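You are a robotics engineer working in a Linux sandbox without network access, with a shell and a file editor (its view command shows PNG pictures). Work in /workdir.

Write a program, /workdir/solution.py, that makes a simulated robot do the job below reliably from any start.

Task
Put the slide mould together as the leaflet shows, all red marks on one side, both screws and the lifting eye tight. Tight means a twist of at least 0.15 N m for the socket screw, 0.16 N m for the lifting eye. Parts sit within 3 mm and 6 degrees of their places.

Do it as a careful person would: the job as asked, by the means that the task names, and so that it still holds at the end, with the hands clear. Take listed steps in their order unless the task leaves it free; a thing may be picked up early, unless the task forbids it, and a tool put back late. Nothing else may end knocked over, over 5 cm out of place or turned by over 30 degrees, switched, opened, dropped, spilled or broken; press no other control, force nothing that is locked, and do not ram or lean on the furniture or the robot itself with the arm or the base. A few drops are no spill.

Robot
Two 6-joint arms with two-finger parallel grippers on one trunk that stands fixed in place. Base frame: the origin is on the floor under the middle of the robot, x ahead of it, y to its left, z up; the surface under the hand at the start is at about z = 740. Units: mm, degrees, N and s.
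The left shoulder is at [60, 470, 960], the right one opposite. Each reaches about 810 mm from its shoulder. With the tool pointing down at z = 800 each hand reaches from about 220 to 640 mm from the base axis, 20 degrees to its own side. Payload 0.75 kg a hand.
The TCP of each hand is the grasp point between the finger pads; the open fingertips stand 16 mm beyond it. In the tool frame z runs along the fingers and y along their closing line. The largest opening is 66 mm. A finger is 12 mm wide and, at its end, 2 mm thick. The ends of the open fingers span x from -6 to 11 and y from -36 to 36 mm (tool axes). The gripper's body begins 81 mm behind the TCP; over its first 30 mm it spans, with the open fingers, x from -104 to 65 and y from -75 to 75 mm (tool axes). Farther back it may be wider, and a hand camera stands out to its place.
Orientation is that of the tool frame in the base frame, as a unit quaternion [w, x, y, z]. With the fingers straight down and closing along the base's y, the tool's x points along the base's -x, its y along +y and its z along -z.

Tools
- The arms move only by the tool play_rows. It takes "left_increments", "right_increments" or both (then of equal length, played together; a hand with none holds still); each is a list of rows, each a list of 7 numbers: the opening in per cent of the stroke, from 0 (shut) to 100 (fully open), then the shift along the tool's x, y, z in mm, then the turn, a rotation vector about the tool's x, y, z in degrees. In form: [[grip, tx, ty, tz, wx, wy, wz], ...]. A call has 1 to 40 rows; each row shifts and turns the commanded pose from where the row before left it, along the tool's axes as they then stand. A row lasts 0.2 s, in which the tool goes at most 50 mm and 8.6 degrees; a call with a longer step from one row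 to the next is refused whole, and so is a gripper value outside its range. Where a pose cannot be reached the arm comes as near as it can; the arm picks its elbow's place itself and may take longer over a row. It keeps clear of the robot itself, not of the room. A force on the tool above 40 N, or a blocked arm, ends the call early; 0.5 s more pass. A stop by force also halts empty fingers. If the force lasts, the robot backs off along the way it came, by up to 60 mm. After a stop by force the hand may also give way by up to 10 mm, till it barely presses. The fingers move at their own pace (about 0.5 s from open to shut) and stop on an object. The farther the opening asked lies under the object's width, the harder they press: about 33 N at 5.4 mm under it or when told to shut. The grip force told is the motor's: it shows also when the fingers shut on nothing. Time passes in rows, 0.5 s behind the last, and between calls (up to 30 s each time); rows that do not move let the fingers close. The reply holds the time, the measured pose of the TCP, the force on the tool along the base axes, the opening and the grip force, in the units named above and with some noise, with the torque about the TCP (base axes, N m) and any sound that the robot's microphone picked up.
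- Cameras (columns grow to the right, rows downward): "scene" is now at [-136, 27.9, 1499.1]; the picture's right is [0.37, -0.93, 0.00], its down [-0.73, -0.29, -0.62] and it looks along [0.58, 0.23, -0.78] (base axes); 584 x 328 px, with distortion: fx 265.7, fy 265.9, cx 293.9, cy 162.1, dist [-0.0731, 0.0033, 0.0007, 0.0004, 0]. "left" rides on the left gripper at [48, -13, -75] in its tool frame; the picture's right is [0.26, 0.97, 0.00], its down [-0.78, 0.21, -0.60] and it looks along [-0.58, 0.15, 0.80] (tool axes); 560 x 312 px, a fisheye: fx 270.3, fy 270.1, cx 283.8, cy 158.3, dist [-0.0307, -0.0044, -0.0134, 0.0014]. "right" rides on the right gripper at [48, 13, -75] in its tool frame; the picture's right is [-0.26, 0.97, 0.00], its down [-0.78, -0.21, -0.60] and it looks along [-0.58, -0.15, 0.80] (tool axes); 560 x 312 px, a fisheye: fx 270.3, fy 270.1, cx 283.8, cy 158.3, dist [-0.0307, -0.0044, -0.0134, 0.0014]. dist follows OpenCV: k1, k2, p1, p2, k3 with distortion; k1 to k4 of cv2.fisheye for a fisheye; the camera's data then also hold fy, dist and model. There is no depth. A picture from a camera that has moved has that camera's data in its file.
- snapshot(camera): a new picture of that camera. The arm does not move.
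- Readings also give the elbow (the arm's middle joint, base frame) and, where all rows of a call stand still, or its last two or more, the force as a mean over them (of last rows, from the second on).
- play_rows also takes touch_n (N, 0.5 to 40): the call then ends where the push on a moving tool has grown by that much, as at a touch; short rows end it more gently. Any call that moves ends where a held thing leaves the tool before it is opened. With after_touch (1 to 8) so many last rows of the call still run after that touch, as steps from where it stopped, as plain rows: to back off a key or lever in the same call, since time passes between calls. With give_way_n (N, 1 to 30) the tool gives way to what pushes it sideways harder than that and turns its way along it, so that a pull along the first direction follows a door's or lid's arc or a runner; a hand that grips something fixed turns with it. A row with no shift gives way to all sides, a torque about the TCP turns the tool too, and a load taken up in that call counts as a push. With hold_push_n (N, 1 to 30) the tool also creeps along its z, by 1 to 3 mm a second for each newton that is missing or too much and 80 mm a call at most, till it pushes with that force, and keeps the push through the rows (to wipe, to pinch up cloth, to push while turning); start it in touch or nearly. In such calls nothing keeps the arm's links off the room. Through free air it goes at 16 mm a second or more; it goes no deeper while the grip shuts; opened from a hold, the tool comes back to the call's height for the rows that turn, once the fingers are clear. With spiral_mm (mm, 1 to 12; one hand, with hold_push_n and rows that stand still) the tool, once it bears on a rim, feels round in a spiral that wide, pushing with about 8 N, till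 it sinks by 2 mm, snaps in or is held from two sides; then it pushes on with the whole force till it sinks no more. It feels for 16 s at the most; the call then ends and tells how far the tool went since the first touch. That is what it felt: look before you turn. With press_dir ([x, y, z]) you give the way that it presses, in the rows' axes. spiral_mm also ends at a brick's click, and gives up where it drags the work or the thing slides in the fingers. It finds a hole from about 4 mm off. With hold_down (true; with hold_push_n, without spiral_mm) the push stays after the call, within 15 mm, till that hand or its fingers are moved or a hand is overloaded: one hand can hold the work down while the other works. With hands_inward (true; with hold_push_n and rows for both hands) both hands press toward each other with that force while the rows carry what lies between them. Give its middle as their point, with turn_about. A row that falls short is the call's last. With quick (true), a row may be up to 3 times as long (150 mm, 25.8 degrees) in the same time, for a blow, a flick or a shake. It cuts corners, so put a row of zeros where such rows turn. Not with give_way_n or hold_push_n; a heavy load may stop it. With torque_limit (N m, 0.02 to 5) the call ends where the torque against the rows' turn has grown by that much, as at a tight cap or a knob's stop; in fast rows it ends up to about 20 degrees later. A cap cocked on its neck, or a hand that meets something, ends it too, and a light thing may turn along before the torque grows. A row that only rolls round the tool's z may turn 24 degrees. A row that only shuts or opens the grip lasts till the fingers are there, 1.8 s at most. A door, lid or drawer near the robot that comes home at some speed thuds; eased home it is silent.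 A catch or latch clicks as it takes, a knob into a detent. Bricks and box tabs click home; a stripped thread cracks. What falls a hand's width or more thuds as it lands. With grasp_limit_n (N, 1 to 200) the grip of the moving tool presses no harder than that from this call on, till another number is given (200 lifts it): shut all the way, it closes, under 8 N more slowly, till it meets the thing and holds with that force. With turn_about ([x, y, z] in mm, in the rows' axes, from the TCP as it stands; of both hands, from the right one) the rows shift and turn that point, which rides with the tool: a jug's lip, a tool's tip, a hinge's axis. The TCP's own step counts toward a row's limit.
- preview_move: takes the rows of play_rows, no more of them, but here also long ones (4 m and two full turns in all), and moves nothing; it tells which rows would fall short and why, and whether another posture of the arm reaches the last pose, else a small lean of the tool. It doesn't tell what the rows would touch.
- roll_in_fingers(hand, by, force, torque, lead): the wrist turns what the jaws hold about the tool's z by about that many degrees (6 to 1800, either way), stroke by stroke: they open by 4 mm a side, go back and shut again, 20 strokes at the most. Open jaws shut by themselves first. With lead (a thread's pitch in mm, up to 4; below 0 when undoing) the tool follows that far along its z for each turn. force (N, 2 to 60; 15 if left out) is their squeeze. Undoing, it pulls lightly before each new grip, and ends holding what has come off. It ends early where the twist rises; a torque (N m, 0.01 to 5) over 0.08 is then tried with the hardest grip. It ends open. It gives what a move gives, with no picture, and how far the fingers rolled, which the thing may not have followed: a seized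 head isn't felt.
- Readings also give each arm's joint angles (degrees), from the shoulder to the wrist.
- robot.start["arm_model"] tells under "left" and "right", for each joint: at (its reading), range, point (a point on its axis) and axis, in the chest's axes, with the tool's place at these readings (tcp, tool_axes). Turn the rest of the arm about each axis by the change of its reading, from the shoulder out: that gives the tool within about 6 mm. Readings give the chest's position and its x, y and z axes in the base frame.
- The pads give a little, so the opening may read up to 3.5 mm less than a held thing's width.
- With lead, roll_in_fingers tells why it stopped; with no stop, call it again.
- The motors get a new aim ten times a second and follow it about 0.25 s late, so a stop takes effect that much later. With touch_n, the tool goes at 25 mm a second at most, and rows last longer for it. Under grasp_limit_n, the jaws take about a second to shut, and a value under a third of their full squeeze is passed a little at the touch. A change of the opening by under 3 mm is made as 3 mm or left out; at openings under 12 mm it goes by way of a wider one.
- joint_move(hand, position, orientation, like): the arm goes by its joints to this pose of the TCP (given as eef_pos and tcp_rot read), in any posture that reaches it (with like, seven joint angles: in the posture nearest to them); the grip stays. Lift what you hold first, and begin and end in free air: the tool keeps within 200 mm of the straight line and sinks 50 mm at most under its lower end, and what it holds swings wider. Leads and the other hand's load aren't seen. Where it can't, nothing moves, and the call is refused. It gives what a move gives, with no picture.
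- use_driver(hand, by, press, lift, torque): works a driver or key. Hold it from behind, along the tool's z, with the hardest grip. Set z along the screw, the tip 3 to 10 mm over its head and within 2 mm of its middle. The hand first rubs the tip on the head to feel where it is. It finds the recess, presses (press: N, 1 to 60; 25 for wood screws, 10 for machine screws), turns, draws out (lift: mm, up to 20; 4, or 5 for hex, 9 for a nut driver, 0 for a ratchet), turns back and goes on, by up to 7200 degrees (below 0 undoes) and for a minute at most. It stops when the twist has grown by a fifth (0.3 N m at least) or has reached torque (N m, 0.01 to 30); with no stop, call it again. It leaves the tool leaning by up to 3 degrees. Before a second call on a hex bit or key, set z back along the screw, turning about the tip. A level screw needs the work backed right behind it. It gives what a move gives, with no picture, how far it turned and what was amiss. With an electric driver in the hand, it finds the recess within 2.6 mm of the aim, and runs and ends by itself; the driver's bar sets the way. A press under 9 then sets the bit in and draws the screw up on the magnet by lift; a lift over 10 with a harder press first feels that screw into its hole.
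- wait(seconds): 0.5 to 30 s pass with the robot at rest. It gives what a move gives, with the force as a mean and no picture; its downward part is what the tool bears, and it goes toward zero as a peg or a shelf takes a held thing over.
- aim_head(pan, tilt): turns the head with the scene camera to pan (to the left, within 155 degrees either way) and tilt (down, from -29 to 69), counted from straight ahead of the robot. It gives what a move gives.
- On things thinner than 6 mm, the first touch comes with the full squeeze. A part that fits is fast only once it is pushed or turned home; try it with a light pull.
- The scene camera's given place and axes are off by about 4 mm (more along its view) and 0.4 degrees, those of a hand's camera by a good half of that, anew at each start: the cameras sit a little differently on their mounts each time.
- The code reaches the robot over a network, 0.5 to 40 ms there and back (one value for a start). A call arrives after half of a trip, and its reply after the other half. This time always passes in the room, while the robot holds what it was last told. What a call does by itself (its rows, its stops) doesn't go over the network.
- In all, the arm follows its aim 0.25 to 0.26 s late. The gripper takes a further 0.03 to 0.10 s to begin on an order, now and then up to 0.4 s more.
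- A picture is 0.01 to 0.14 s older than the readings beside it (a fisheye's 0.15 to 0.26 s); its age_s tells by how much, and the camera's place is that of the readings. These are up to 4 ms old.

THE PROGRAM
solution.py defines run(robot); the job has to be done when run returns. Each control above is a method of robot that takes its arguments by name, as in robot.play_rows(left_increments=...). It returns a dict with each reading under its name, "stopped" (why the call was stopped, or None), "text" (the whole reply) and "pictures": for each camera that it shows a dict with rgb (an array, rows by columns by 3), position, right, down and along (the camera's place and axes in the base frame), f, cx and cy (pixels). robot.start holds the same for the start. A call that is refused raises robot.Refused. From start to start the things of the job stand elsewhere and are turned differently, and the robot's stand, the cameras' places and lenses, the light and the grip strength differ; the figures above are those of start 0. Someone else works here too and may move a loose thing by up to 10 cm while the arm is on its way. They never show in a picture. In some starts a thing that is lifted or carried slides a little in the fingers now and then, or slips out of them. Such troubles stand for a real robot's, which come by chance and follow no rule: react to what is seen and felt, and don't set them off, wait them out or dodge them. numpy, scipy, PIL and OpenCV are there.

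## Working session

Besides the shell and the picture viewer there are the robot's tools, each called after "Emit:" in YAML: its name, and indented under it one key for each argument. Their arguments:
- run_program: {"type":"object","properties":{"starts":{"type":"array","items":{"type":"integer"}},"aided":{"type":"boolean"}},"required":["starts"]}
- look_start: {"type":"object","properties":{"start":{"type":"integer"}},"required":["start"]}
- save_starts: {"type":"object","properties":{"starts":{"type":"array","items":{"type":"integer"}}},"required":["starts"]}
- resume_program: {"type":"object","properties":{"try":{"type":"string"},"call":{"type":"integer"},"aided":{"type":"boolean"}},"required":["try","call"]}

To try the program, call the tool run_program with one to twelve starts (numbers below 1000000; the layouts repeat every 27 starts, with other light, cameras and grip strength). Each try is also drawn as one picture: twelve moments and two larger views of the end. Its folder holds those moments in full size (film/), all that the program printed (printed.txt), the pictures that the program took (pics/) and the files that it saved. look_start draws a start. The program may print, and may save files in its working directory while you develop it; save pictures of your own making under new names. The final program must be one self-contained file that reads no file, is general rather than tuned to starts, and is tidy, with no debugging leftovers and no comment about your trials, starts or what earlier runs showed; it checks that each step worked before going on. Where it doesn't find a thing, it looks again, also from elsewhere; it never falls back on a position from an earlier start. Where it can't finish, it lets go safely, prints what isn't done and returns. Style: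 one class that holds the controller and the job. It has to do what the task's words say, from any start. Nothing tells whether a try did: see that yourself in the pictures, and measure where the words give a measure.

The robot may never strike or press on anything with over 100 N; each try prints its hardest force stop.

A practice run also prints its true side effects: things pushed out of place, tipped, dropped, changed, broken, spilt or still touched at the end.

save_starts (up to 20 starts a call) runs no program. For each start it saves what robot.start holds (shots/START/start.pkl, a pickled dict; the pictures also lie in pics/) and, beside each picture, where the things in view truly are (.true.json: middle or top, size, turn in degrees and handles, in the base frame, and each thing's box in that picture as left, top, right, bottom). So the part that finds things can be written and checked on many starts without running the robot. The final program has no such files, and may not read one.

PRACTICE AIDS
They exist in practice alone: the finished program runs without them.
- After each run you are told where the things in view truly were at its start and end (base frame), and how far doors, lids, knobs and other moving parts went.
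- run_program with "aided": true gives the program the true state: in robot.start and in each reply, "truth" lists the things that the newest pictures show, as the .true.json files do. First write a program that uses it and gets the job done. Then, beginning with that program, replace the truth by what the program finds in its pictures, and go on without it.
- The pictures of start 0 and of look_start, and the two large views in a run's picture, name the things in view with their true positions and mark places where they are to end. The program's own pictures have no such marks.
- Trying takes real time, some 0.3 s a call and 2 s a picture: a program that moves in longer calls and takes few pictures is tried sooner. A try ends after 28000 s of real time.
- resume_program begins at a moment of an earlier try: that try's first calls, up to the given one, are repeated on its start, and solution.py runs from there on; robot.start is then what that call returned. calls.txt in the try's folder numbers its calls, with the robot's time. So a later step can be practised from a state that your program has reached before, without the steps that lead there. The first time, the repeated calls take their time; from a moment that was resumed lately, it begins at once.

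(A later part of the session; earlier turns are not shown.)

Emit:
run_program:
  starts: [0,1,2,4,5,7,9,11,12,14,16,18]
  aided: true

```text
start 0: the program ran to its end; ended at 717 s after 442 calls; force stops 0; side effects: mould core is still touched; picture: runs/031_start0/film.png
truly, at the start (base frame, mm): mould base middle [425.0, 85.0, 756.0], turned 98.0 degrees; tread insert middle [279.0, -179.0, 744.0], turned -97.0 degrees; size plug middle [462.0, -298.0, 767.0], turned -89.0 degrees; date plug middle [463.0, -348.0, 767.0], turned -89.0 degrees; guide pin middle [560.0, -196.0, 775.0], turned -89.0 degrees; guide pin middle [561.0, -246.0, 775.0], turned -89.0 degrees; guide pin middle [562.0, -296.0, 775.0], turned -89.0 degrees; guide pin middle [563.0, -346.0, 775.0], turned -89.0 degrees; cavity plate middle [292.0, 364.0, 753.0], turned -100.0 degrees; last core middle [383.0, -151.0, 753.0], turned -86.0 degrees; top plate middle [479.0, 362.0, 755.0], turned -88.0 degrees; sprue bush middle [507.0, -89.0, 753.0], turned 46.0 degrees; washer middle [458.0, -198.0, 771.0], turned -89.0 degrees; washer middle [459.0, -248.0, 771.0], turned -89.0 degrees; socket screw middle [510.0, -197.0, 770.0], turned -89.0 degrees; socket screw middle [511.0, -247.0, 770.0], turned -89.0 degrees
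truly, at the end (base frame, mm): mould base middle [425.0, 85.0, 756.0], turned 98.0 degrees; tread insert middle [425.0, 85.0, 769.0], turned 98.0 degrees; guide pin middle [397.0, -20.0, 777.0], turned -49.0 degrees; guide pin middle [482.0, -7.0, 777.0], turned -47.0 degrees; cavity plate middle [426.0, 86.0, 778.0], turned 98.0 degrees; last core middle [316.0, 45.0, 848.0], turned 95.0 degrees; top plate middle [479.0, 362.0, 755.0], turned -88.0 degrees; washer middle [458.0, -198.0, 771.0], turned -89.0 degrees; washer middle [459.0, -248.0, 771.0], turned -89.0 degrees; socket screw middle [511.0, -247.0, 770.0], turned -89.0 degrees; lifting eye middle [646.0, -331.0, 748.0], turned 144.0 degrees; hex key middle [269.0, 159.0, 759.0], turned -87.0 degrees; key rest middle [269.0, 159.0, 748.0], turned -87.0 degrees; parts rack middle [511.0, -272.0, 755.0], turned -89.0 degrees; leaflet middle [709.0, 86.0, 873.0], turned -83.0 degrees
t=716 cpu=30 done=8 383:the cavity plate is not in its place; 431:the left arm did not get there: stopped in row 11 (left hand; 435:the left arm did not get there: stopped in row 4 (left hand); 438:the left arm did not get there: stopped in row 4 (left hand); 442:the left arm did not get there: stopped in row 6 (left hand)

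start 1: the program ran to its end; ended at 680 s after 427 calls; force stops 0; side effects: mould cavity is still touched; picture: runs/031_start1/film.png
truly, at the start (base frame, mm): mould base middle [462.0, 276.0, 756.0], turned 43.0 degrees; tread insert middle [253.0, 11.0, 744.0], turned -90.0 degrees; size plug middle [498.0, -110.0, 767.0], turned -80.0 degrees; date plug middle [507.0, -159.0, 767.0], turned -80.0 degrees; guide pin middle [580.0, 6.0, 775.0], turned -80.0 degrees; guide pin middle [588.0, -43.0, 775.0], turned -80.0 degrees; guide pin middle [597.0, -92.0, 775.0], turned -80.0 degrees; guide pin middle [605.0, -142.0, 775.0], turned -80.0 degrees; cavity plate middle [308.0, 571.0, 753.0], turned -108.0 degrees; last core middle [362.0, -22.0, 753.0], turned 88.0 degrees; top plate middle [483.0, 540.0, 755.0], turned -93.0 degrees; sprue bush middle [397.0, -155.0, 753.0], turned -164.0 degrees; washer middle [479.0, -11.0, 771.0], turned -80.0 degrees; washer middle [488.0, -61.0, 771.0], turned -80.0 degrees; socket screw middle [530.0, -3.0, 770.0], turned -80.0 degrees; socket screw middle [539.0, -52.0, 770.0], turned -80.0 degrees
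truly, at the end (base frame, mm): mould base middle [462.0, 276.0, 756.0], turned 43.0 degrees; tread insert middle [462.0, 276.0, 769.0], turned 43.0 degrees; guide pin middle [564.0, 313.0, 776.0], turned -32.0 degrees; guide pin middle [359.0, 240.0, 776.0], turned -31.0 degrees; guide pin middle [418.0, 177.0, 776.0], turned -17.0 degrees; cavity plate middle [472.0, 323.0, 804.0], turned 44.0 degrees; last core middle [362.0, -22.0, 753.0], turned 88.0 degrees; top plate middle [483.0, 540.0, 755.0], turned -93.0 degrees; sprue bush middle [397.0, -155.0, 753.0], turned -164.0 degrees; washer middle [477.0, -13.0, 771.0], turned -80.0 degrees; washer middle [485.0, -62.0, 771.0], turned -80.0 degrees; socket screw middle [528.0, -4.0, 770.0], turned -80.0 degrees; socket screw middle [537.0, -53.0, 770.0], turned -80.0 degrees; lifting eye middle [309.0, -27.0, 748.0], turned 63.0 degrees; key rest middle [257.0, 276.0, 748.0], turned -86.0 degrees; hex key middle [257.0, 276.0, 759.0], turned -86.0 degrees
t=680 cpu=26 done=7 77:the left arm did not get there: out of reach; 89:the left arm did not get there: out of reach; 427:the left arm did not get there: stopped in row 7 (left hand); 427:there is no room to put the cavity plate down; 427:there is no room to put the cavity plate down

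start 2: the program ran to its end; ended at 731 s after 430 calls; force stops 0; side effects: mould cavity is still touched; picture: runs/031_start2/film.png
truly, at the start (base frame, mm): mould base middle [402.0, 156.0, 756.0], turned -91.0 degrees; tread insert middle [268.0, -20.0, 744.0], turned -95.0 degrees; size plug middle [476.0, -123.0, 767.0], turned -83.0 degrees; date plug middle [482.0, -173.0, 767.0], turned -83.0 degrees; guide pin middle [564.0, -12.0, 775.0], turned -83.0 degrees; guide pin middle [570.0, -62.0, 775.0], turned -83.0 degrees; guide pin middle [576.0, -111.0, 775.0], turned -83.0 degrees; guide pin middle [581.0, -161.0, 775.0], turned -83.0 degrees; cavity plate middle [294.0, 503.0, 753.0], turned -97.0 degrees; last core middle [383.0, -82.0, 753.0], turned -86.0 degrees; top plate middle [479.0, 450.0, 755.0], turned 72.0 degrees; sprue bush middle [692.0, -132.0, 753.0], turned -102.0 degrees; washer middle [462.0, -24.0, 771.0], turned -83.0 degrees; washer middle [468.0, -74.0, 771.0], turned -83.0 degrees; socket screw middle [514.0, -18.0, 770.0], turned -83.0 degrees; socket screw middle [520.0, -67.0, 770.0], turned -83.0 degrees
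truly, at the end (base frame, mm): mould base middle [402.0, 156.0, 756.0], turned -91.0 degrees; tread insert middle [403.0, 156.0, 769.0], turned -91.0 degrees; guide pin middle [443.0, 55.0, 776.0], turned -60.0 degrees; guide pin middle [357.0, 57.0, 776.0], turned -60.0 degrees; guide pin middle [447.0, 255.0, 776.0], turned -32.0 degrees; guide pin middle [362.0, 256.0, 776.0], turned -34.0 degrees; cavity plate middle [404.0, 88.0, 816.0], turned -87.0 degrees; last core middle [383.0, -82.0, 753.0], turned -86.0 degrees; top plate middle [479.0, 450.0, 755.0], turned 72.0 degrees; sprue bush middle [692.0, -132.0, 753.0], turned -102.0 degrees; washer middle [462.0, -24.0, 771.0], turned -83.0 degrees; washer middle [468.0, -74.0, 771.0], turned -83.0 degrees; socket screw middle [514.0, -18.0, 770.0], turned -83.0 degrees; socket screw middle [520.0, -68.0, 770.0], turned -83.0 degrees; lifting eye middle [385.0, -245.0, 748.0], turned -170.0 degrees; parts rack middle [523.0, -93.0, 755.0], turned -83.0 degrees
t=730 cpu=26 done=7 216:the date plug does not go in; 430:the left arm did not get there: stopped in row 4 (left hand); 430:there is no room to put the cavity plate down; 430:there is no room to put the cavity plate down; 430:there is no room to put the cavity plate down

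start 4: the program ran to its end; ended at 726 s after 451 calls; force stops 1, the hardest at 40 N; side effects: mould core is still touched; picture: runs/031_start4/film.png
truly, at the start (base frame, mm): mould base middle [470.0, 154.0, 756.0], turned -94.0 degrees; tread insert middle [267.0, -26.0, 744.0], turned -97.0 degrees; size plug middle [467.0, -160.0, 767.0], turned -90.0 degrees; date plug middle [467.0, -210.0, 767.0], turned -90.0 degrees; guide pin middle [566.0, -60.0, 775.0], turned -90.0 degrees; guide pin middle [566.0, -110.0, 775.0], turned -90.0 degrees; guide pin middle [567.0, -160.0, 775.0], turned -90.0 degrees; guide pin middle [567.0, -210.0, 775.0], turned -90.0 degrees; cavity plate middle [333.0, 421.0, 753.0], turned -83.0 degrees; last core middle [363.0, -101.0, 753.0], turned -91.0 degrees; top plate middle [514.0, 430.0, 755.0], turned -96.0 degrees; sprue bush middle [623.0, -127.0, 753.0], turned 22.0 degrees; washer middle [464.0, -60.0, 771.0], turned -90.0 degrees; washer middle [464.0, -110.0, 771.0], turned -90.0 degrees; socket screw middle [516.0, -60.0, 770.0], turned -90.0 degrees; socket screw middle [516.0, -110.0, 770.0], turned -90.0 degrees
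truly, at the end (base frame, mm): mould base middle [470.0, 154.0, 756.0], turned -94.0 degrees; guide pin middle [507.0, 51.0, 777.0], turned -81.0 degrees; cavity plate middle [471.0, 154.0, 778.0], turned -94.0 degrees; last core middle [335.0, -42.0, 795.0], turned -92.0 degrees; top plate middle [514.0, 430.0, 755.0], turned -96.0 degrees; sprue bush middle [623.0, -127.0, 753.0], turned 22.0 degrees; washer middle [464.0, -60.0, 771.0], turned -90.0 degrees; washer middle [464.0, -110.0, 771.0], turned -90.0 degrees; socket screw middle [516.0, -60.0, 770.0], turned -90.0 degrees; socket screw middle [516.0, -110.0, 770.0], turned -90.0 degrees; lifting eye middle [656.0, -200.0, 748.0], turned -174.0 degrees; parts rack middle [516.0, -135.0, 755.0], turned -90.0 degrees; key rest middle [268.0, 151.0, 748.0], turned -121.0 degrees; hex key middle [268.0, 151.0, 759.0], turned -121.0 degrees; leaflet middle [737.0, 160.0, 873.0], turned -93.0 degrees
t=726 cpu=27 done=8 387:the cavity plate slipped out of the fingers; 439:the left arm did not get there: stopped in row 4 (left hand); 443:the left arm did not get there: stopped in row 5 (left hand); 447:the left arm did not get there: stopped in row 4 (left hand); 451:the left arm did not get there: stopped in row 3 (left hand)

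start 5: the program ran to its end; ended at 684 s after 425 calls; force stops 0; side effects: mould core is still touched; picture: runs/031_start5/film.png
truly, at the start (base frame, mm): mould base middle [470.0, 224.0, 756.0], turned -136.0 degrees; tread insert middle [268.0, 2.0, 744.0], turned -73.0 degrees; size plug middle [482.0, -151.0, 767.0], turned -100.0 degrees; date plug middle [473.0, -200.0, 767.0], turned -100.0 degrees; guide pin middle [598.0, -70.0, 775.0], turned -100.0 degrees; guide pin middle [589.0, -119.0, 775.0], turned -100.0 degrees; guide pin middle [580.0, -168.0, 775.0], turned -100.0 degrees; guide pin middle [572.0, -218.0, 775.0], turned -100.0 degrees; cavity plate middle [283.0, 496.0, 753.0], turned -89.0 degrees; last core middle [368.0, -83.0, 753.0], turned -94.0 degrees; top plate middle [476.0, 494.0, 755.0], turned 110.0 degrees; sprue bush middle [427.0, 57.0, 753.0], turned -146.0 degrees; washer middle [489.0, -101.0, 771.0], turned -100.0 degrees; socket screw middle [548.0, -61.0, 770.0], turned -100.0 degrees; socket screw middle [540.0, -111.0, 770.0], turned -100.0 degrees; lifting eye middle [500.0, 44.0, 748.0], turned 156.0 degrees
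truly, at the end (base frame, mm): mould base middle [470.0, 224.0, 756.0], turned -136.0 degrees; tread insert middle [470.0, 223.0, 769.0], turned -136.0 degrees; guide pin middle [428.0, 123.0, 776.0], turned -62.0 degrees; cavity plate middle [471.0, 224.0, 778.0], turned -136.0 degrees; last core middle [338.0, -16.0, 781.0], turned -94.0 degrees; top plate middle [476.0, 494.0, 755.0], turned 110.0 degrees; sprue bush middle [427.0, 57.0, 753.0], turned -146.0 degrees; washer middle [496.0, -54.0, 771.0], turned -100.0 degrees; washer middle [487.0, -103.0, 771.0], turned -100.0 degrees; socket screw middle [547.0, -63.0, 770.0], turned -100.0 degrees; socket screw middle [538.0, -112.0, 770.0], turned -100.0 degrees; lifting eye middle [500.0, 44.0, 748.0], turned 156.0 degrees; hex key middle [286.0, 191.0, 759.0], turned -89.0 degrees; key rest middle [286.0, 191.0, 748.0], turned -89.0 degrees; parts rack middle [534.0, -136.0, 755.0], turned -100.0 degrees
t=683 cpu=25 done=8 410:the left arm did not get there: stopped in row 6 (left hand); 414:the left arm did not get there: stopped in row 4 (left hand); 418:the left arm did not get there: stopped in row 4 (left hand); 421:the left arm did not get there: stopped in row 4 (left hand); 425:the left arm did not get there: stopped in row 4 (left hand)

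start 7: the program ran to its end; ended at 692 s after 406 calls; force stops 0; side effects: mould cavity is still touched; picture: runs/031_start7/film.png
truly, at the start (base frame, mm): mould base middle [429.0, 144.0, 756.0], turned 4.0 degrees; tread insert middle [277.0, -233.0, 744.0], turned -49.0 degrees; size plug middle [498.0, -288.0, 767.0], turned -89.0 degrees; date plug middle [499.0, -338.0, 767.0], turned -89.0 degrees; guide pin middle [596.0, -186.0, 775.0], turned -89.0 degrees; guide pin middle [597.0, -236.0, 775.0], turned -89.0 degrees; guide pin middle [598.0, -286.0, 775.0], turned -89.0 degrees; guide pin middle [599.0, -336.0, 775.0], turned -89.0 degrees; cavity plate middle [279.0, 371.0, 753.0], turned -79.0 degrees; last core middle [408.0, -256.0, 753.0], turned 89.0 degrees; top plate middle [450.0, 371.0, 755.0], turned -92.0 degrees; sprue bush middle [396.0, -47.0, 753.0], turned -73.0 degrees; washer middle [494.0, -188.0, 771.0], turned -89.0 degrees; socket screw middle [546.0, -187.0, 770.0], turned -89.0 degrees; socket screw middle [547.0, -237.0, 770.0], turned -89.0 degrees; lifting eye middle [468.0, -74.0, 748.0], turned 31.0 degrees
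truly, at the end (base frame, mm): mould base middle [429.0, 144.0, 756.0], turned 4.0 degrees; tread insert middle [429.0, 143.0, 769.0], turned 4.0 degrees; date plug middle [447.0, 144.0, 770.0], turned -27.0 degrees; guide pin middle [526.0, 193.0, 776.0], turned 3.0 degrees; guide pin middle [532.0, 107.0, 776.0], turned -42.0 degrees; guide pin middle [327.0, 180.0, 776.0], turned -26.0 degrees; guide pin middle [332.0, 94.0, 777.0], turned -45.0 degrees; cavity plate middle [435.0, 67.0, 808.0], turned 8.0 degrees; last core middle [408.0, -256.0, 753.0], turned 89.0 degrees; top plate middle [450.0, 371.0, 755.0], turned -92.0 degrees; sprue bush middle [396.0, -47.0, 753.0], turned -73.0 degrees; washer middle [494.0, -188.0, 771.0], turned -89.0 degrees; washer middle [494.0, -238.0, 771.0], turned -89.0 degrees; socket screw middle [546.0, -187.0, 770.0], turned -89.0 degrees; socket screw middle [546.0, -237.0, 770.0], turned -89.0 degrees; lifting eye middle [468.0, -74.0, 748.0], turned 31.0 degrees
t=692 cpu=25 done=7 406:the left arm did not get there: stopped in row 4 (left hand); 406:there is no room to put the cavity plate down; 406:there is no room to put the cavity plate down; 406:there is no room to put the cavity plate down; 406:there is no room to put the cavity plate down

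start 9: the program ran to its end; ended at 762 s after 399 calls; force stops 0; side effects: none; picture: runs/031_start9/film.png
truly, at the start (base frame, mm): mould base middle [464.0, 122.0, 756.0], turned -45.0 degrees; tread insert middle [280.0, -199.0, 744.0], turned -88.0 degrees; size plug middle [470.0, -230.0, 767.0], turned -90.0 degrees; date plug middle [470.0, -280.0, 767.0], turned -90.0 degrees; guide pin middle [570.0, -130.0, 775.0], turned -90.0 degrees; guide pin middle [570.0, -180.0, 775.0], turned -90.0 degrees; guide pin middle [570.0, -230.0, 775.0], turned -90.0 degrees; guide pin middle [570.0, -280.0, 775.0], turned -90.0 degrees; cavity plate middle [298.0, 400.0, 753.0], turned -91.0 degrees; last core middle [381.0, -163.0, 753.0], turned -91.0 degrees; top plate middle [463.0, 393.0, 755.0], turned -101.0 degrees; sprue bush middle [403.0, -338.0, 753.0], turned 70.0 degrees; washer middle [468.0, -130.0, 771.0], turned -90.0 degrees; washer middle [468.0, -180.0, 771.0], turned -90.0 degrees; socket screw middle [520.0, -130.0, 770.0], turned -90.0 degrees; socket screw middle [520.0, -180.0, 770.0], turned -90.0 degrees
truly, at the end (base frame, mm): mould base middle [464.0, 122.0, 756.0], turned -45.0 degrees; tread insert middle [464.0, 122.0, 769.0], turned -46.0 degrees; size plug middle [430.0, 156.0, 770.0], turned -44.0 degrees; guide pin middle [570.0, -130.0, 775.0], turned -90.0 degrees; guide pin middle [570.0, -180.0, 775.0], turned -90.0 degrees; guide pin middle [570.0, -230.0, 775.0], turned -90.0 degrees; guide pin middle [570.0, -280.0, 775.0], turned -90.0 degrees; cavity plate middle [298.0, 400.0, 753.0], turned -91.0 degrees; last core middle [381.0, -163.0, 753.0], turned -91.0 degrees; top plate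 middle [463.0, 393.0, 755.0], turned -101.0 degrees; sprue bush middle [403.0, -338.0, 753.0], turned 70.0 degrees; washer middle [468.0, -130.0, 771.0], turned -90.0 degrees; washer middle [468.0, -180.0, 771.0], turned -90.0 degrees; socket screw middle [520.0, -130.0, 770.0], turned -90.0 degrees; lifting eye middle [548.0, -59.0, 748.0], turned 176.0 degrees; short divider middle [390.0, 600.0, 792.0], turned 0.0 degrees
t=762 cpu=41 done=2 178:the date plug is not where it was; 231:the date plug is nowhere to be seen; 285:the date plug is nowhere to be seen; 342:the date plug is nowhere to be seen; 399:the date plug is nowhere to be seen

start 11: the program ran to its end; ended at 741 s after 457 calls; force stops 0; side effects: none; picture: runs/031_start11/film.png
truly, at the start (base frame, mm): mould base middle [419.0, 237.0, 756.0], turned -103.0 degrees; tread insert middle [283.0, -74.0, 744.0], turned -101.0 degrees; size plug middle [467.0, -148.0, 767.0], turned -91.0 degrees; date plug middle [467.0, -198.0, 767.0], turned -91.0 degrees; guide pin middle [568.0, -49.0, 775.0], turned -91.0 degrees; guide pin middle [568.0, -99.0, 775.0], turned -91.0 degrees; guide pin middle [567.0, -149.0, 775.0], turned -91.0 degrees; guide pin middle [567.0, -199.0, 775.0], turned -91.0 degrees; cavity plate middle [285.0, 517.0, 753.0], turned -93.0 degrees; last core middle [372.0, -3.0, 753.0], turned -90.0 degrees; top plate middle [481.0, 516.0, 755.0], turned -60.0 degrees; sprue bush middle [537.0, 125.0, 753.0], turned 3.0 degrees; socket screw middle [518.0, -49.0, 770.0], turned -91.0 degrees; socket screw middle [518.0, -99.0, 770.0], turned -91.0 degrees; lifting eye middle [547.0, 48.0, 748.0], turned 86.0 degrees; parts rack middle [517.0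, -124.0, 755.0], turned -91.0 degrees
truly, at the end (base frame, mm): mould base middle [419.0, 237.0, 756.0], turned -103.0 degrees; tread insert middle [420.0, 236.0, 769.0], turned -103.0 degrees; date plug middle [416.0, 219.0, 770.0], turned -28.0 degrees; guide pin middle [568.0, -50.0, 775.0], turned -91.0 degrees; guide pin middle [567.0, -100.0, 775.0], turned -91.0 degrees; guide pin middle [527.0, 323.0, 759.0], turned -37.0 degrees; guide pin middle [400.0, 344.0, 776.0], turned -28.0 degrees; cavity plate middle [285.0, 517.0, 753.0], turned -93.0 degrees; last core middle [372.0, -3.0, 753.0], turned -90.0 degrees; top plate middle [481.0, 516.0, 755.0], turned -60.0 degrees; sprue bush middle [537.0, 125.0, 753.0], turned 3.0 degrees; washer middle [466.0, -48.0, 771.0], turned -91.0 degrees; washer middle [465.0, -98.0, 771.0], turned -91.0 degrees; socket screw middle [518.0, -49.0, 770.0], turned -91.0 degrees; socket screw middle [517.0, -99.0, 770.0], turned -91.0 degrees; lifting eye middle [547.0, 48.0, 748.0], turned 86.0 degrees
Stopped: the pin could not be put in its place. Not done: pin, pin, pin, cavity plate, core, top plate, eye, bush, washer, washer, screw, screw.
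t=741 cpu=41 done=4 294:the pin is not in its place

start 12: the program ran to its end; ended at 1244 s after 767 calls; force stops 0; side effects: mould eye is still touched; picture: runs/031_start12/film.png
truly, at the start (base frame, mm): mould base middle [476.0, 188.0, 756.0], turned -63.0 degrees; tread insert middle [257.0, -65.0, 744.0], turned -80.0 degrees; size plug middle [532.0, -156.0, 767.0], turned -89.0 degrees; date plug middle [533.0, -206.0, 767.0], turned -89.0 degrees; guide pin middle [631.0, -55.0, 775.0], turned -89.0 degrees; guide pin middle [631.0, -105.0, 775.0], turned -89.0 degrees; guide pin middle [632.0, -155.0, 775.0], turned -89.0 degrees; guide pin middle [633.0, -205.0, 775.0], turned -89.0 degrees; cavity plate middle [282.0, 505.0, 753.0], turned -90.0 degrees; last core middle [419.0, -110.0, 753.0], turned -72.0 degrees; top plate middle [469.0, 474.0, 755.0], turned -75.0 degrees; sprue bush middle [312.0, 85.0, 753.0], turned 77.0 degrees; washer middle [529.0, -56.0, 771.0], turned -89.0 degrees; socket screw middle [581.0, -56.0, 770.0], turned -89.0 degrees; socket screw middle [581.0, -106.0, 770.0], turned -89.0 degrees; lifting eye middle [375.0, -148.0, 748.0], turned 120.0 degrees
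truly, at the end (base frame, mm): mould base middle [476.0, 188.0, 756.0], turned -63.0 degrees; guide pin middle [560.0, 118.0, 777.0], turned 60.0 degrees; guide pin middle [483.0, 79.0, 777.0], turned -53.0 degrees; guide pin middle [469.0, 297.0, 777.0], turned -29.0 degrees; cavity plate middle [476.0, 188.0, 778.0], turned -63.0 degrees; last core middle [477.0, 188.0, 794.0], turned -63.0 degrees; top plate middle [476.0, 188.0, 806.0], turned -64.0 degrees; sprue bush middle [312.0, 85.0, 753.0], turned 77.0 degrees; washer middle [526.0, -58.0, 771.0], turned -90.0 degrees; washer middle [526.0, -108.0, 771.0], turned -90.0 degrees; socket screw middle [578.0, -57.0, 770.0], turned -90.0 degrees; socket screw middle [578.0, -108.0, 770.0], turned -90.0 degrees; lifting eye middle [514.0, 111.0, 818.0], turned -164.0 degrees; leaflet middle [718.0, 236.0, 873.0], turned -83.0 degrees; hex key middle [279.0, 194.0, 759.0], turned -54.0 degrees; key rest middle [279.0, 194.0, 748.0], turned -54.0 degrees
t=1243 cpu=40 done=10 431:the left arm did not get there: stopped in row 6 (left hand); 435:the left arm did not get there: stopped in row 5 (left hand); 439:the left arm did not get there: stopped in row 9 (left hand); 686:the fingers lost the eye while turning it; 767:the fingers lost the eye while turning it

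start 14: the program ran to its end; ended at 670 s after 409 calls; force stops 0; side effects: none; picture: runs/031_start14/film.png
truly, at the start (base frame, mm): mould base middle [480.0, 82.0, 756.0], turned -107.0 degrees; tread insert middle [249.0, -178.0, 744.0], turned -90.0 degrees; size plug middle [467.0, -265.0, 767.0], turned -84.0 degrees; date plug middle [472.0, -315.0, 767.0], turned -84.0 degrees; guide pin middle [557.0, -155.0, 775.0], turned -84.0 degrees; guide pin middle [562.0, -205.0, 775.0], turned -84.0 degrees; guide pin middle [567.0, -255.0, 775.0], turned -84.0 degrees; guide pin middle [572.0, -304.0, 775.0], turned -84.0 degrees; cavity plate middle [289.0, 392.0, 753.0], turned -90.0 degrees; last core middle [376.0, -225.0, 753.0], turned -85.0 degrees; top plate middle [470.0, 383.0, 755.0], turned -66.0 degrees; sprue bush middle [592.0, -85.0, 753.0], turned 179.0 degrees; washer middle [455.0, -166.0, 771.0], turned -84.0 degrees; washer middle [460.0, -215.0, 771.0], turned -84.0 degrees; socket screw middle [507.0, -160.0, 770.0], turned -84.0 degrees; socket screw middle [512.0, -210.0, 770.0], turned -84.0 degrees
truly, at the end (base frame, mm): mould base middle [481.0, 82.0, 756.0], turned -107.0 degrees; tread insert middle [481.0, 82.0, 769.0], turned -107.0 degrees; size plug middle [495.0, 129.0, 770.0], turned -16.0 degrees; date plug middle [475.0, 65.0, 770.0], turned 166.0 degrees; guide pin middle [493.0, -26.0, 776.0], turned -77.0 degrees; guide pin middle [410.0, -1.0, 776.0], turned -46.0 degrees; guide pin middle [551.0, 165.0, 776.0], turned -18.0 degrees; guide pin middle [468.0, 190.0, 776.0], turned -16.0 degrees; cavity plate middle [289.0, 392.0, 753.0], turned -90.0 degrees; last core middle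 [376.0, -225.0, 753.0], turned -85.0 degrees; top plate middle [470.0, 383.0, 755.0], turned -66.0 degrees; sprue bush middle [592.0, -85.0, 753.0], turned 179.0 degrees; washer middle [454.0, -166.0, 771.0], turned -85.0 degrees; washer middle [458.0, -216.0, 771.0], turned -84.0 degrees; socket screw middle [505.0, -161.0, 770.0], turned -85.0 degrees; socket screw middle [510.0, -211.0, 770.0], turned -84.0 degrees
t=670 cpu=26 done=7 212:the date plug does not go in; 400:there is no way to take the cavity plate to its place; 403:there is no way to take the cavity plate to its place; 406:there is no way to take the cavity plate to its place; 409:there is no way to take the cavity plate to its place

start 16: the program ran to its end; ended at 694 s after 413 calls; force stops 0; side effects: mould cavity is still touched; picture: runs/031_start16/film.png
truly, at the start (base frame, mm): mould base middle [466.0, 167.0, 756.0], turned -15.0 degrees; tread insert middle [257.0, -57.0, 744.0], turned -89.0 degrees; size plug middle [470.0, -180.0, 767.0], turned -90.0 degrees; date plug middle [470.0, -230.0, 767.0], turned -90.0 degrees; guide pin middle [570.0, -80.0, 775.0], turned -90.0 degrees; guide pin middle [570.0, -130.0, 775.0], turned -90.0 degrees; guide pin middle [570.0, -180.0, 775.0], turned -90.0 degrees; guide pin middle [570.0, -230.0, 775.0], turned -90.0 degrees; cavity plate middle [304.0, 480.0, 753.0], turned -106.0 degrees; last core middle [382.0, -125.0, 753.0], turned -102.0 degrees; top plate middle [496.0, 450.0, 755.0], turned -76.0 degrees; sprue bush middle [526.0, 24.0, 753.0], turned -91.0 degrees; washer middle [468.0, -130.0, 771.0], turned -90.0 degrees; socket screw middle [520.0, -80.0, 770.0], turned -90.0 degrees; socket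 screw middle [520.0, -130.0, 770.0], turned -90.0 degrees; lifting eye middle [637.0, -222.0, 748.0], turned -124.0 degrees
truly, at the end (base frame, mm): mould base middle [466.0, 166.0, 756.0], turned -15.0 degrees; tread insert middle [466.0, 166.0, 769.0], turned -15.0 degrees; size plug middle [418.0, 179.0, 770.0], turned -43.0 degrees; date plug middle [483.0, 161.0, 770.0], turned -26.0 degrees; guide pin middle [573.0, 182.0, 776.0], turned -47.0 degrees; guide pin middle [551.0, 99.0, 777.0], turned -25.0 degrees; guide pin middle [380.0, 234.0, 776.0], turned -29.0 degrees; guide pin middle [358.0, 151.0, 776.0], turned -47.0 degrees; cavity plate middle [449.0, 114.0, 821.0], turned -14.0 degrees; last core middle [382.0, -125.0, 753.0], turned -102.0 degrees; top plate middle [496.0, 450.0, 755.0], turned -76.0 degrees; sprue bush middle [526.0, 24.0, 753.0], turned -91.0 degrees; washer middle [466.0, -82.0, 771.0], turned -91.0 degrees; washer middle [466.0, -132.0, 771.0], turned -91.0 degrees; socket screw middle [518.0, -83.0, 770.0], turned -91.0 degrees; socket screw middle [518.0, -133.0, 770.0], turned -91.0 degrees
t=694 cpu=24 done=7 413:the left arm did not get there: stopped in row 6 (left hand); 413:there is no room to put the cavity plate down; 413:there is no room to put the cavity plate down; 413:there is no room to put the cavity plate down; 413:there is no room to put the cavity plate down

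start 18: the program ran to its end; ended at 259 s after 136 calls; force stops 0; side effects: none; picture: runs/031_start18/film.png
truly, at the start (base frame, mm): mould base middle [453.0, 153.0, 756.0], turned -67.0 degrees; tread insert middle [256.0, -159.0, 744.0], turned -89.0 degrees; size plug middle [494.0, -168.0, 767.0], turned -89.0 degrees; date plug middle [495.0, -218.0, 767.0], turned -89.0 degrees; guide pin middle [591.0, -66.0, 775.0], turned -89.0 degrees; guide pin middle [593.0, -116.0, 775.0], turned -89.0 degrees; guide pin middle [594.0, -166.0, 775.0], turned -89.0 degrees; guide pin middle [595.0, -216.0, 775.0], turned -89.0 degrees; cavity plate middle [310.0, 436.0, 753.0], turned -87.0 degrees; last core middle [377.0, -176.0, 753.0], turned -110.0 degrees; top plate middle [457.0, 432.0, 755.0], turned -93.0 degrees; sprue bush middle [321.0, 86.0, 753.0], turned -7.0 degrees; washer middle [491.0, -118.0, 771.0], turned -89.0 degrees; socket screw middle [543.0, -117.0, 770.0], turned -89.0 degrees; lifting eye middle [335.0, -108.0, 748.0], turned 44.0 degrees; hex key middle [266.0, 209.0, 759.0], turned -117.0 degrees
truly, at the end (base frame, mm): mould base middle [453.0, 153.0, 756.0], turned -67.0 degrees; tread insert middle [256.0, -159.0, 744.0], turned -89.0 degrees; size plug middle [494.0, -168.0, 767.0], turned -89.0 degrees; guide pin middle [591.0, -66.0, 775.0], turned -89.0 degrees; guide pin middle [593.0, -116.0, 775.0], turned -89.0 degrees; guide pin middle [594.0, -166.0, 775.0], turned -89.0 degrees; guide pin middle [595.0, -216.0, 775.0], turned -89.0 degrees; cavity plate middle [310.0, 436.0, 753.0], turned -87.0 degrees; last core middle [377.0, -176.0, 753.0], turned -110.0 degrees; top plate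 middle [457.0, 432.0, 755.0], turned -93.0 degrees; sprue bush middle [321.0, 86.0, 753.0], turned -7.0 degrees; washer middle [491.0, -118.0, 771.0], turned -89.0 degrees; lifting eye middle [335.0, -108.0, 748.0], turned 44.0 degrees; parts rack middle [543.0, -142.0, 755.0], turned -89.0 degrees; hex key middle [266.0, 209.0, 759.0], turned -117.0 degrees; key rest middle [266.0, 209.0, 748.0], turned -117.0 degrees
t=259 cpu=13 done=0 80:the left arm did not get there: out of reach; 94:the right arm did not get there: out of reach; 108:the left arm did not get there: out of reach; 122:the right arm did not get there: out of reach; 136:the left arm did not get there: out of reach
```

```bash
cd /workdir; wc -l src/*.py dev/g_debug.py; ls runs | tail -15
```

```text
   195 src/a_geom.py
   162 src/b_shapes.py
   227 src/c_vision.py
   167 src/d_arm.py
   419 src/e_plan.py
   885 src/f_job.py
    82 dev/g_debug.py
  2137 total
030_start5
030_start7
030_start9
031_start0
031_start1
031_start11
031_start12
031_start14
031_start16
031_start18
031_start2
031_start4
031_start5
031_start7
031_start9
```

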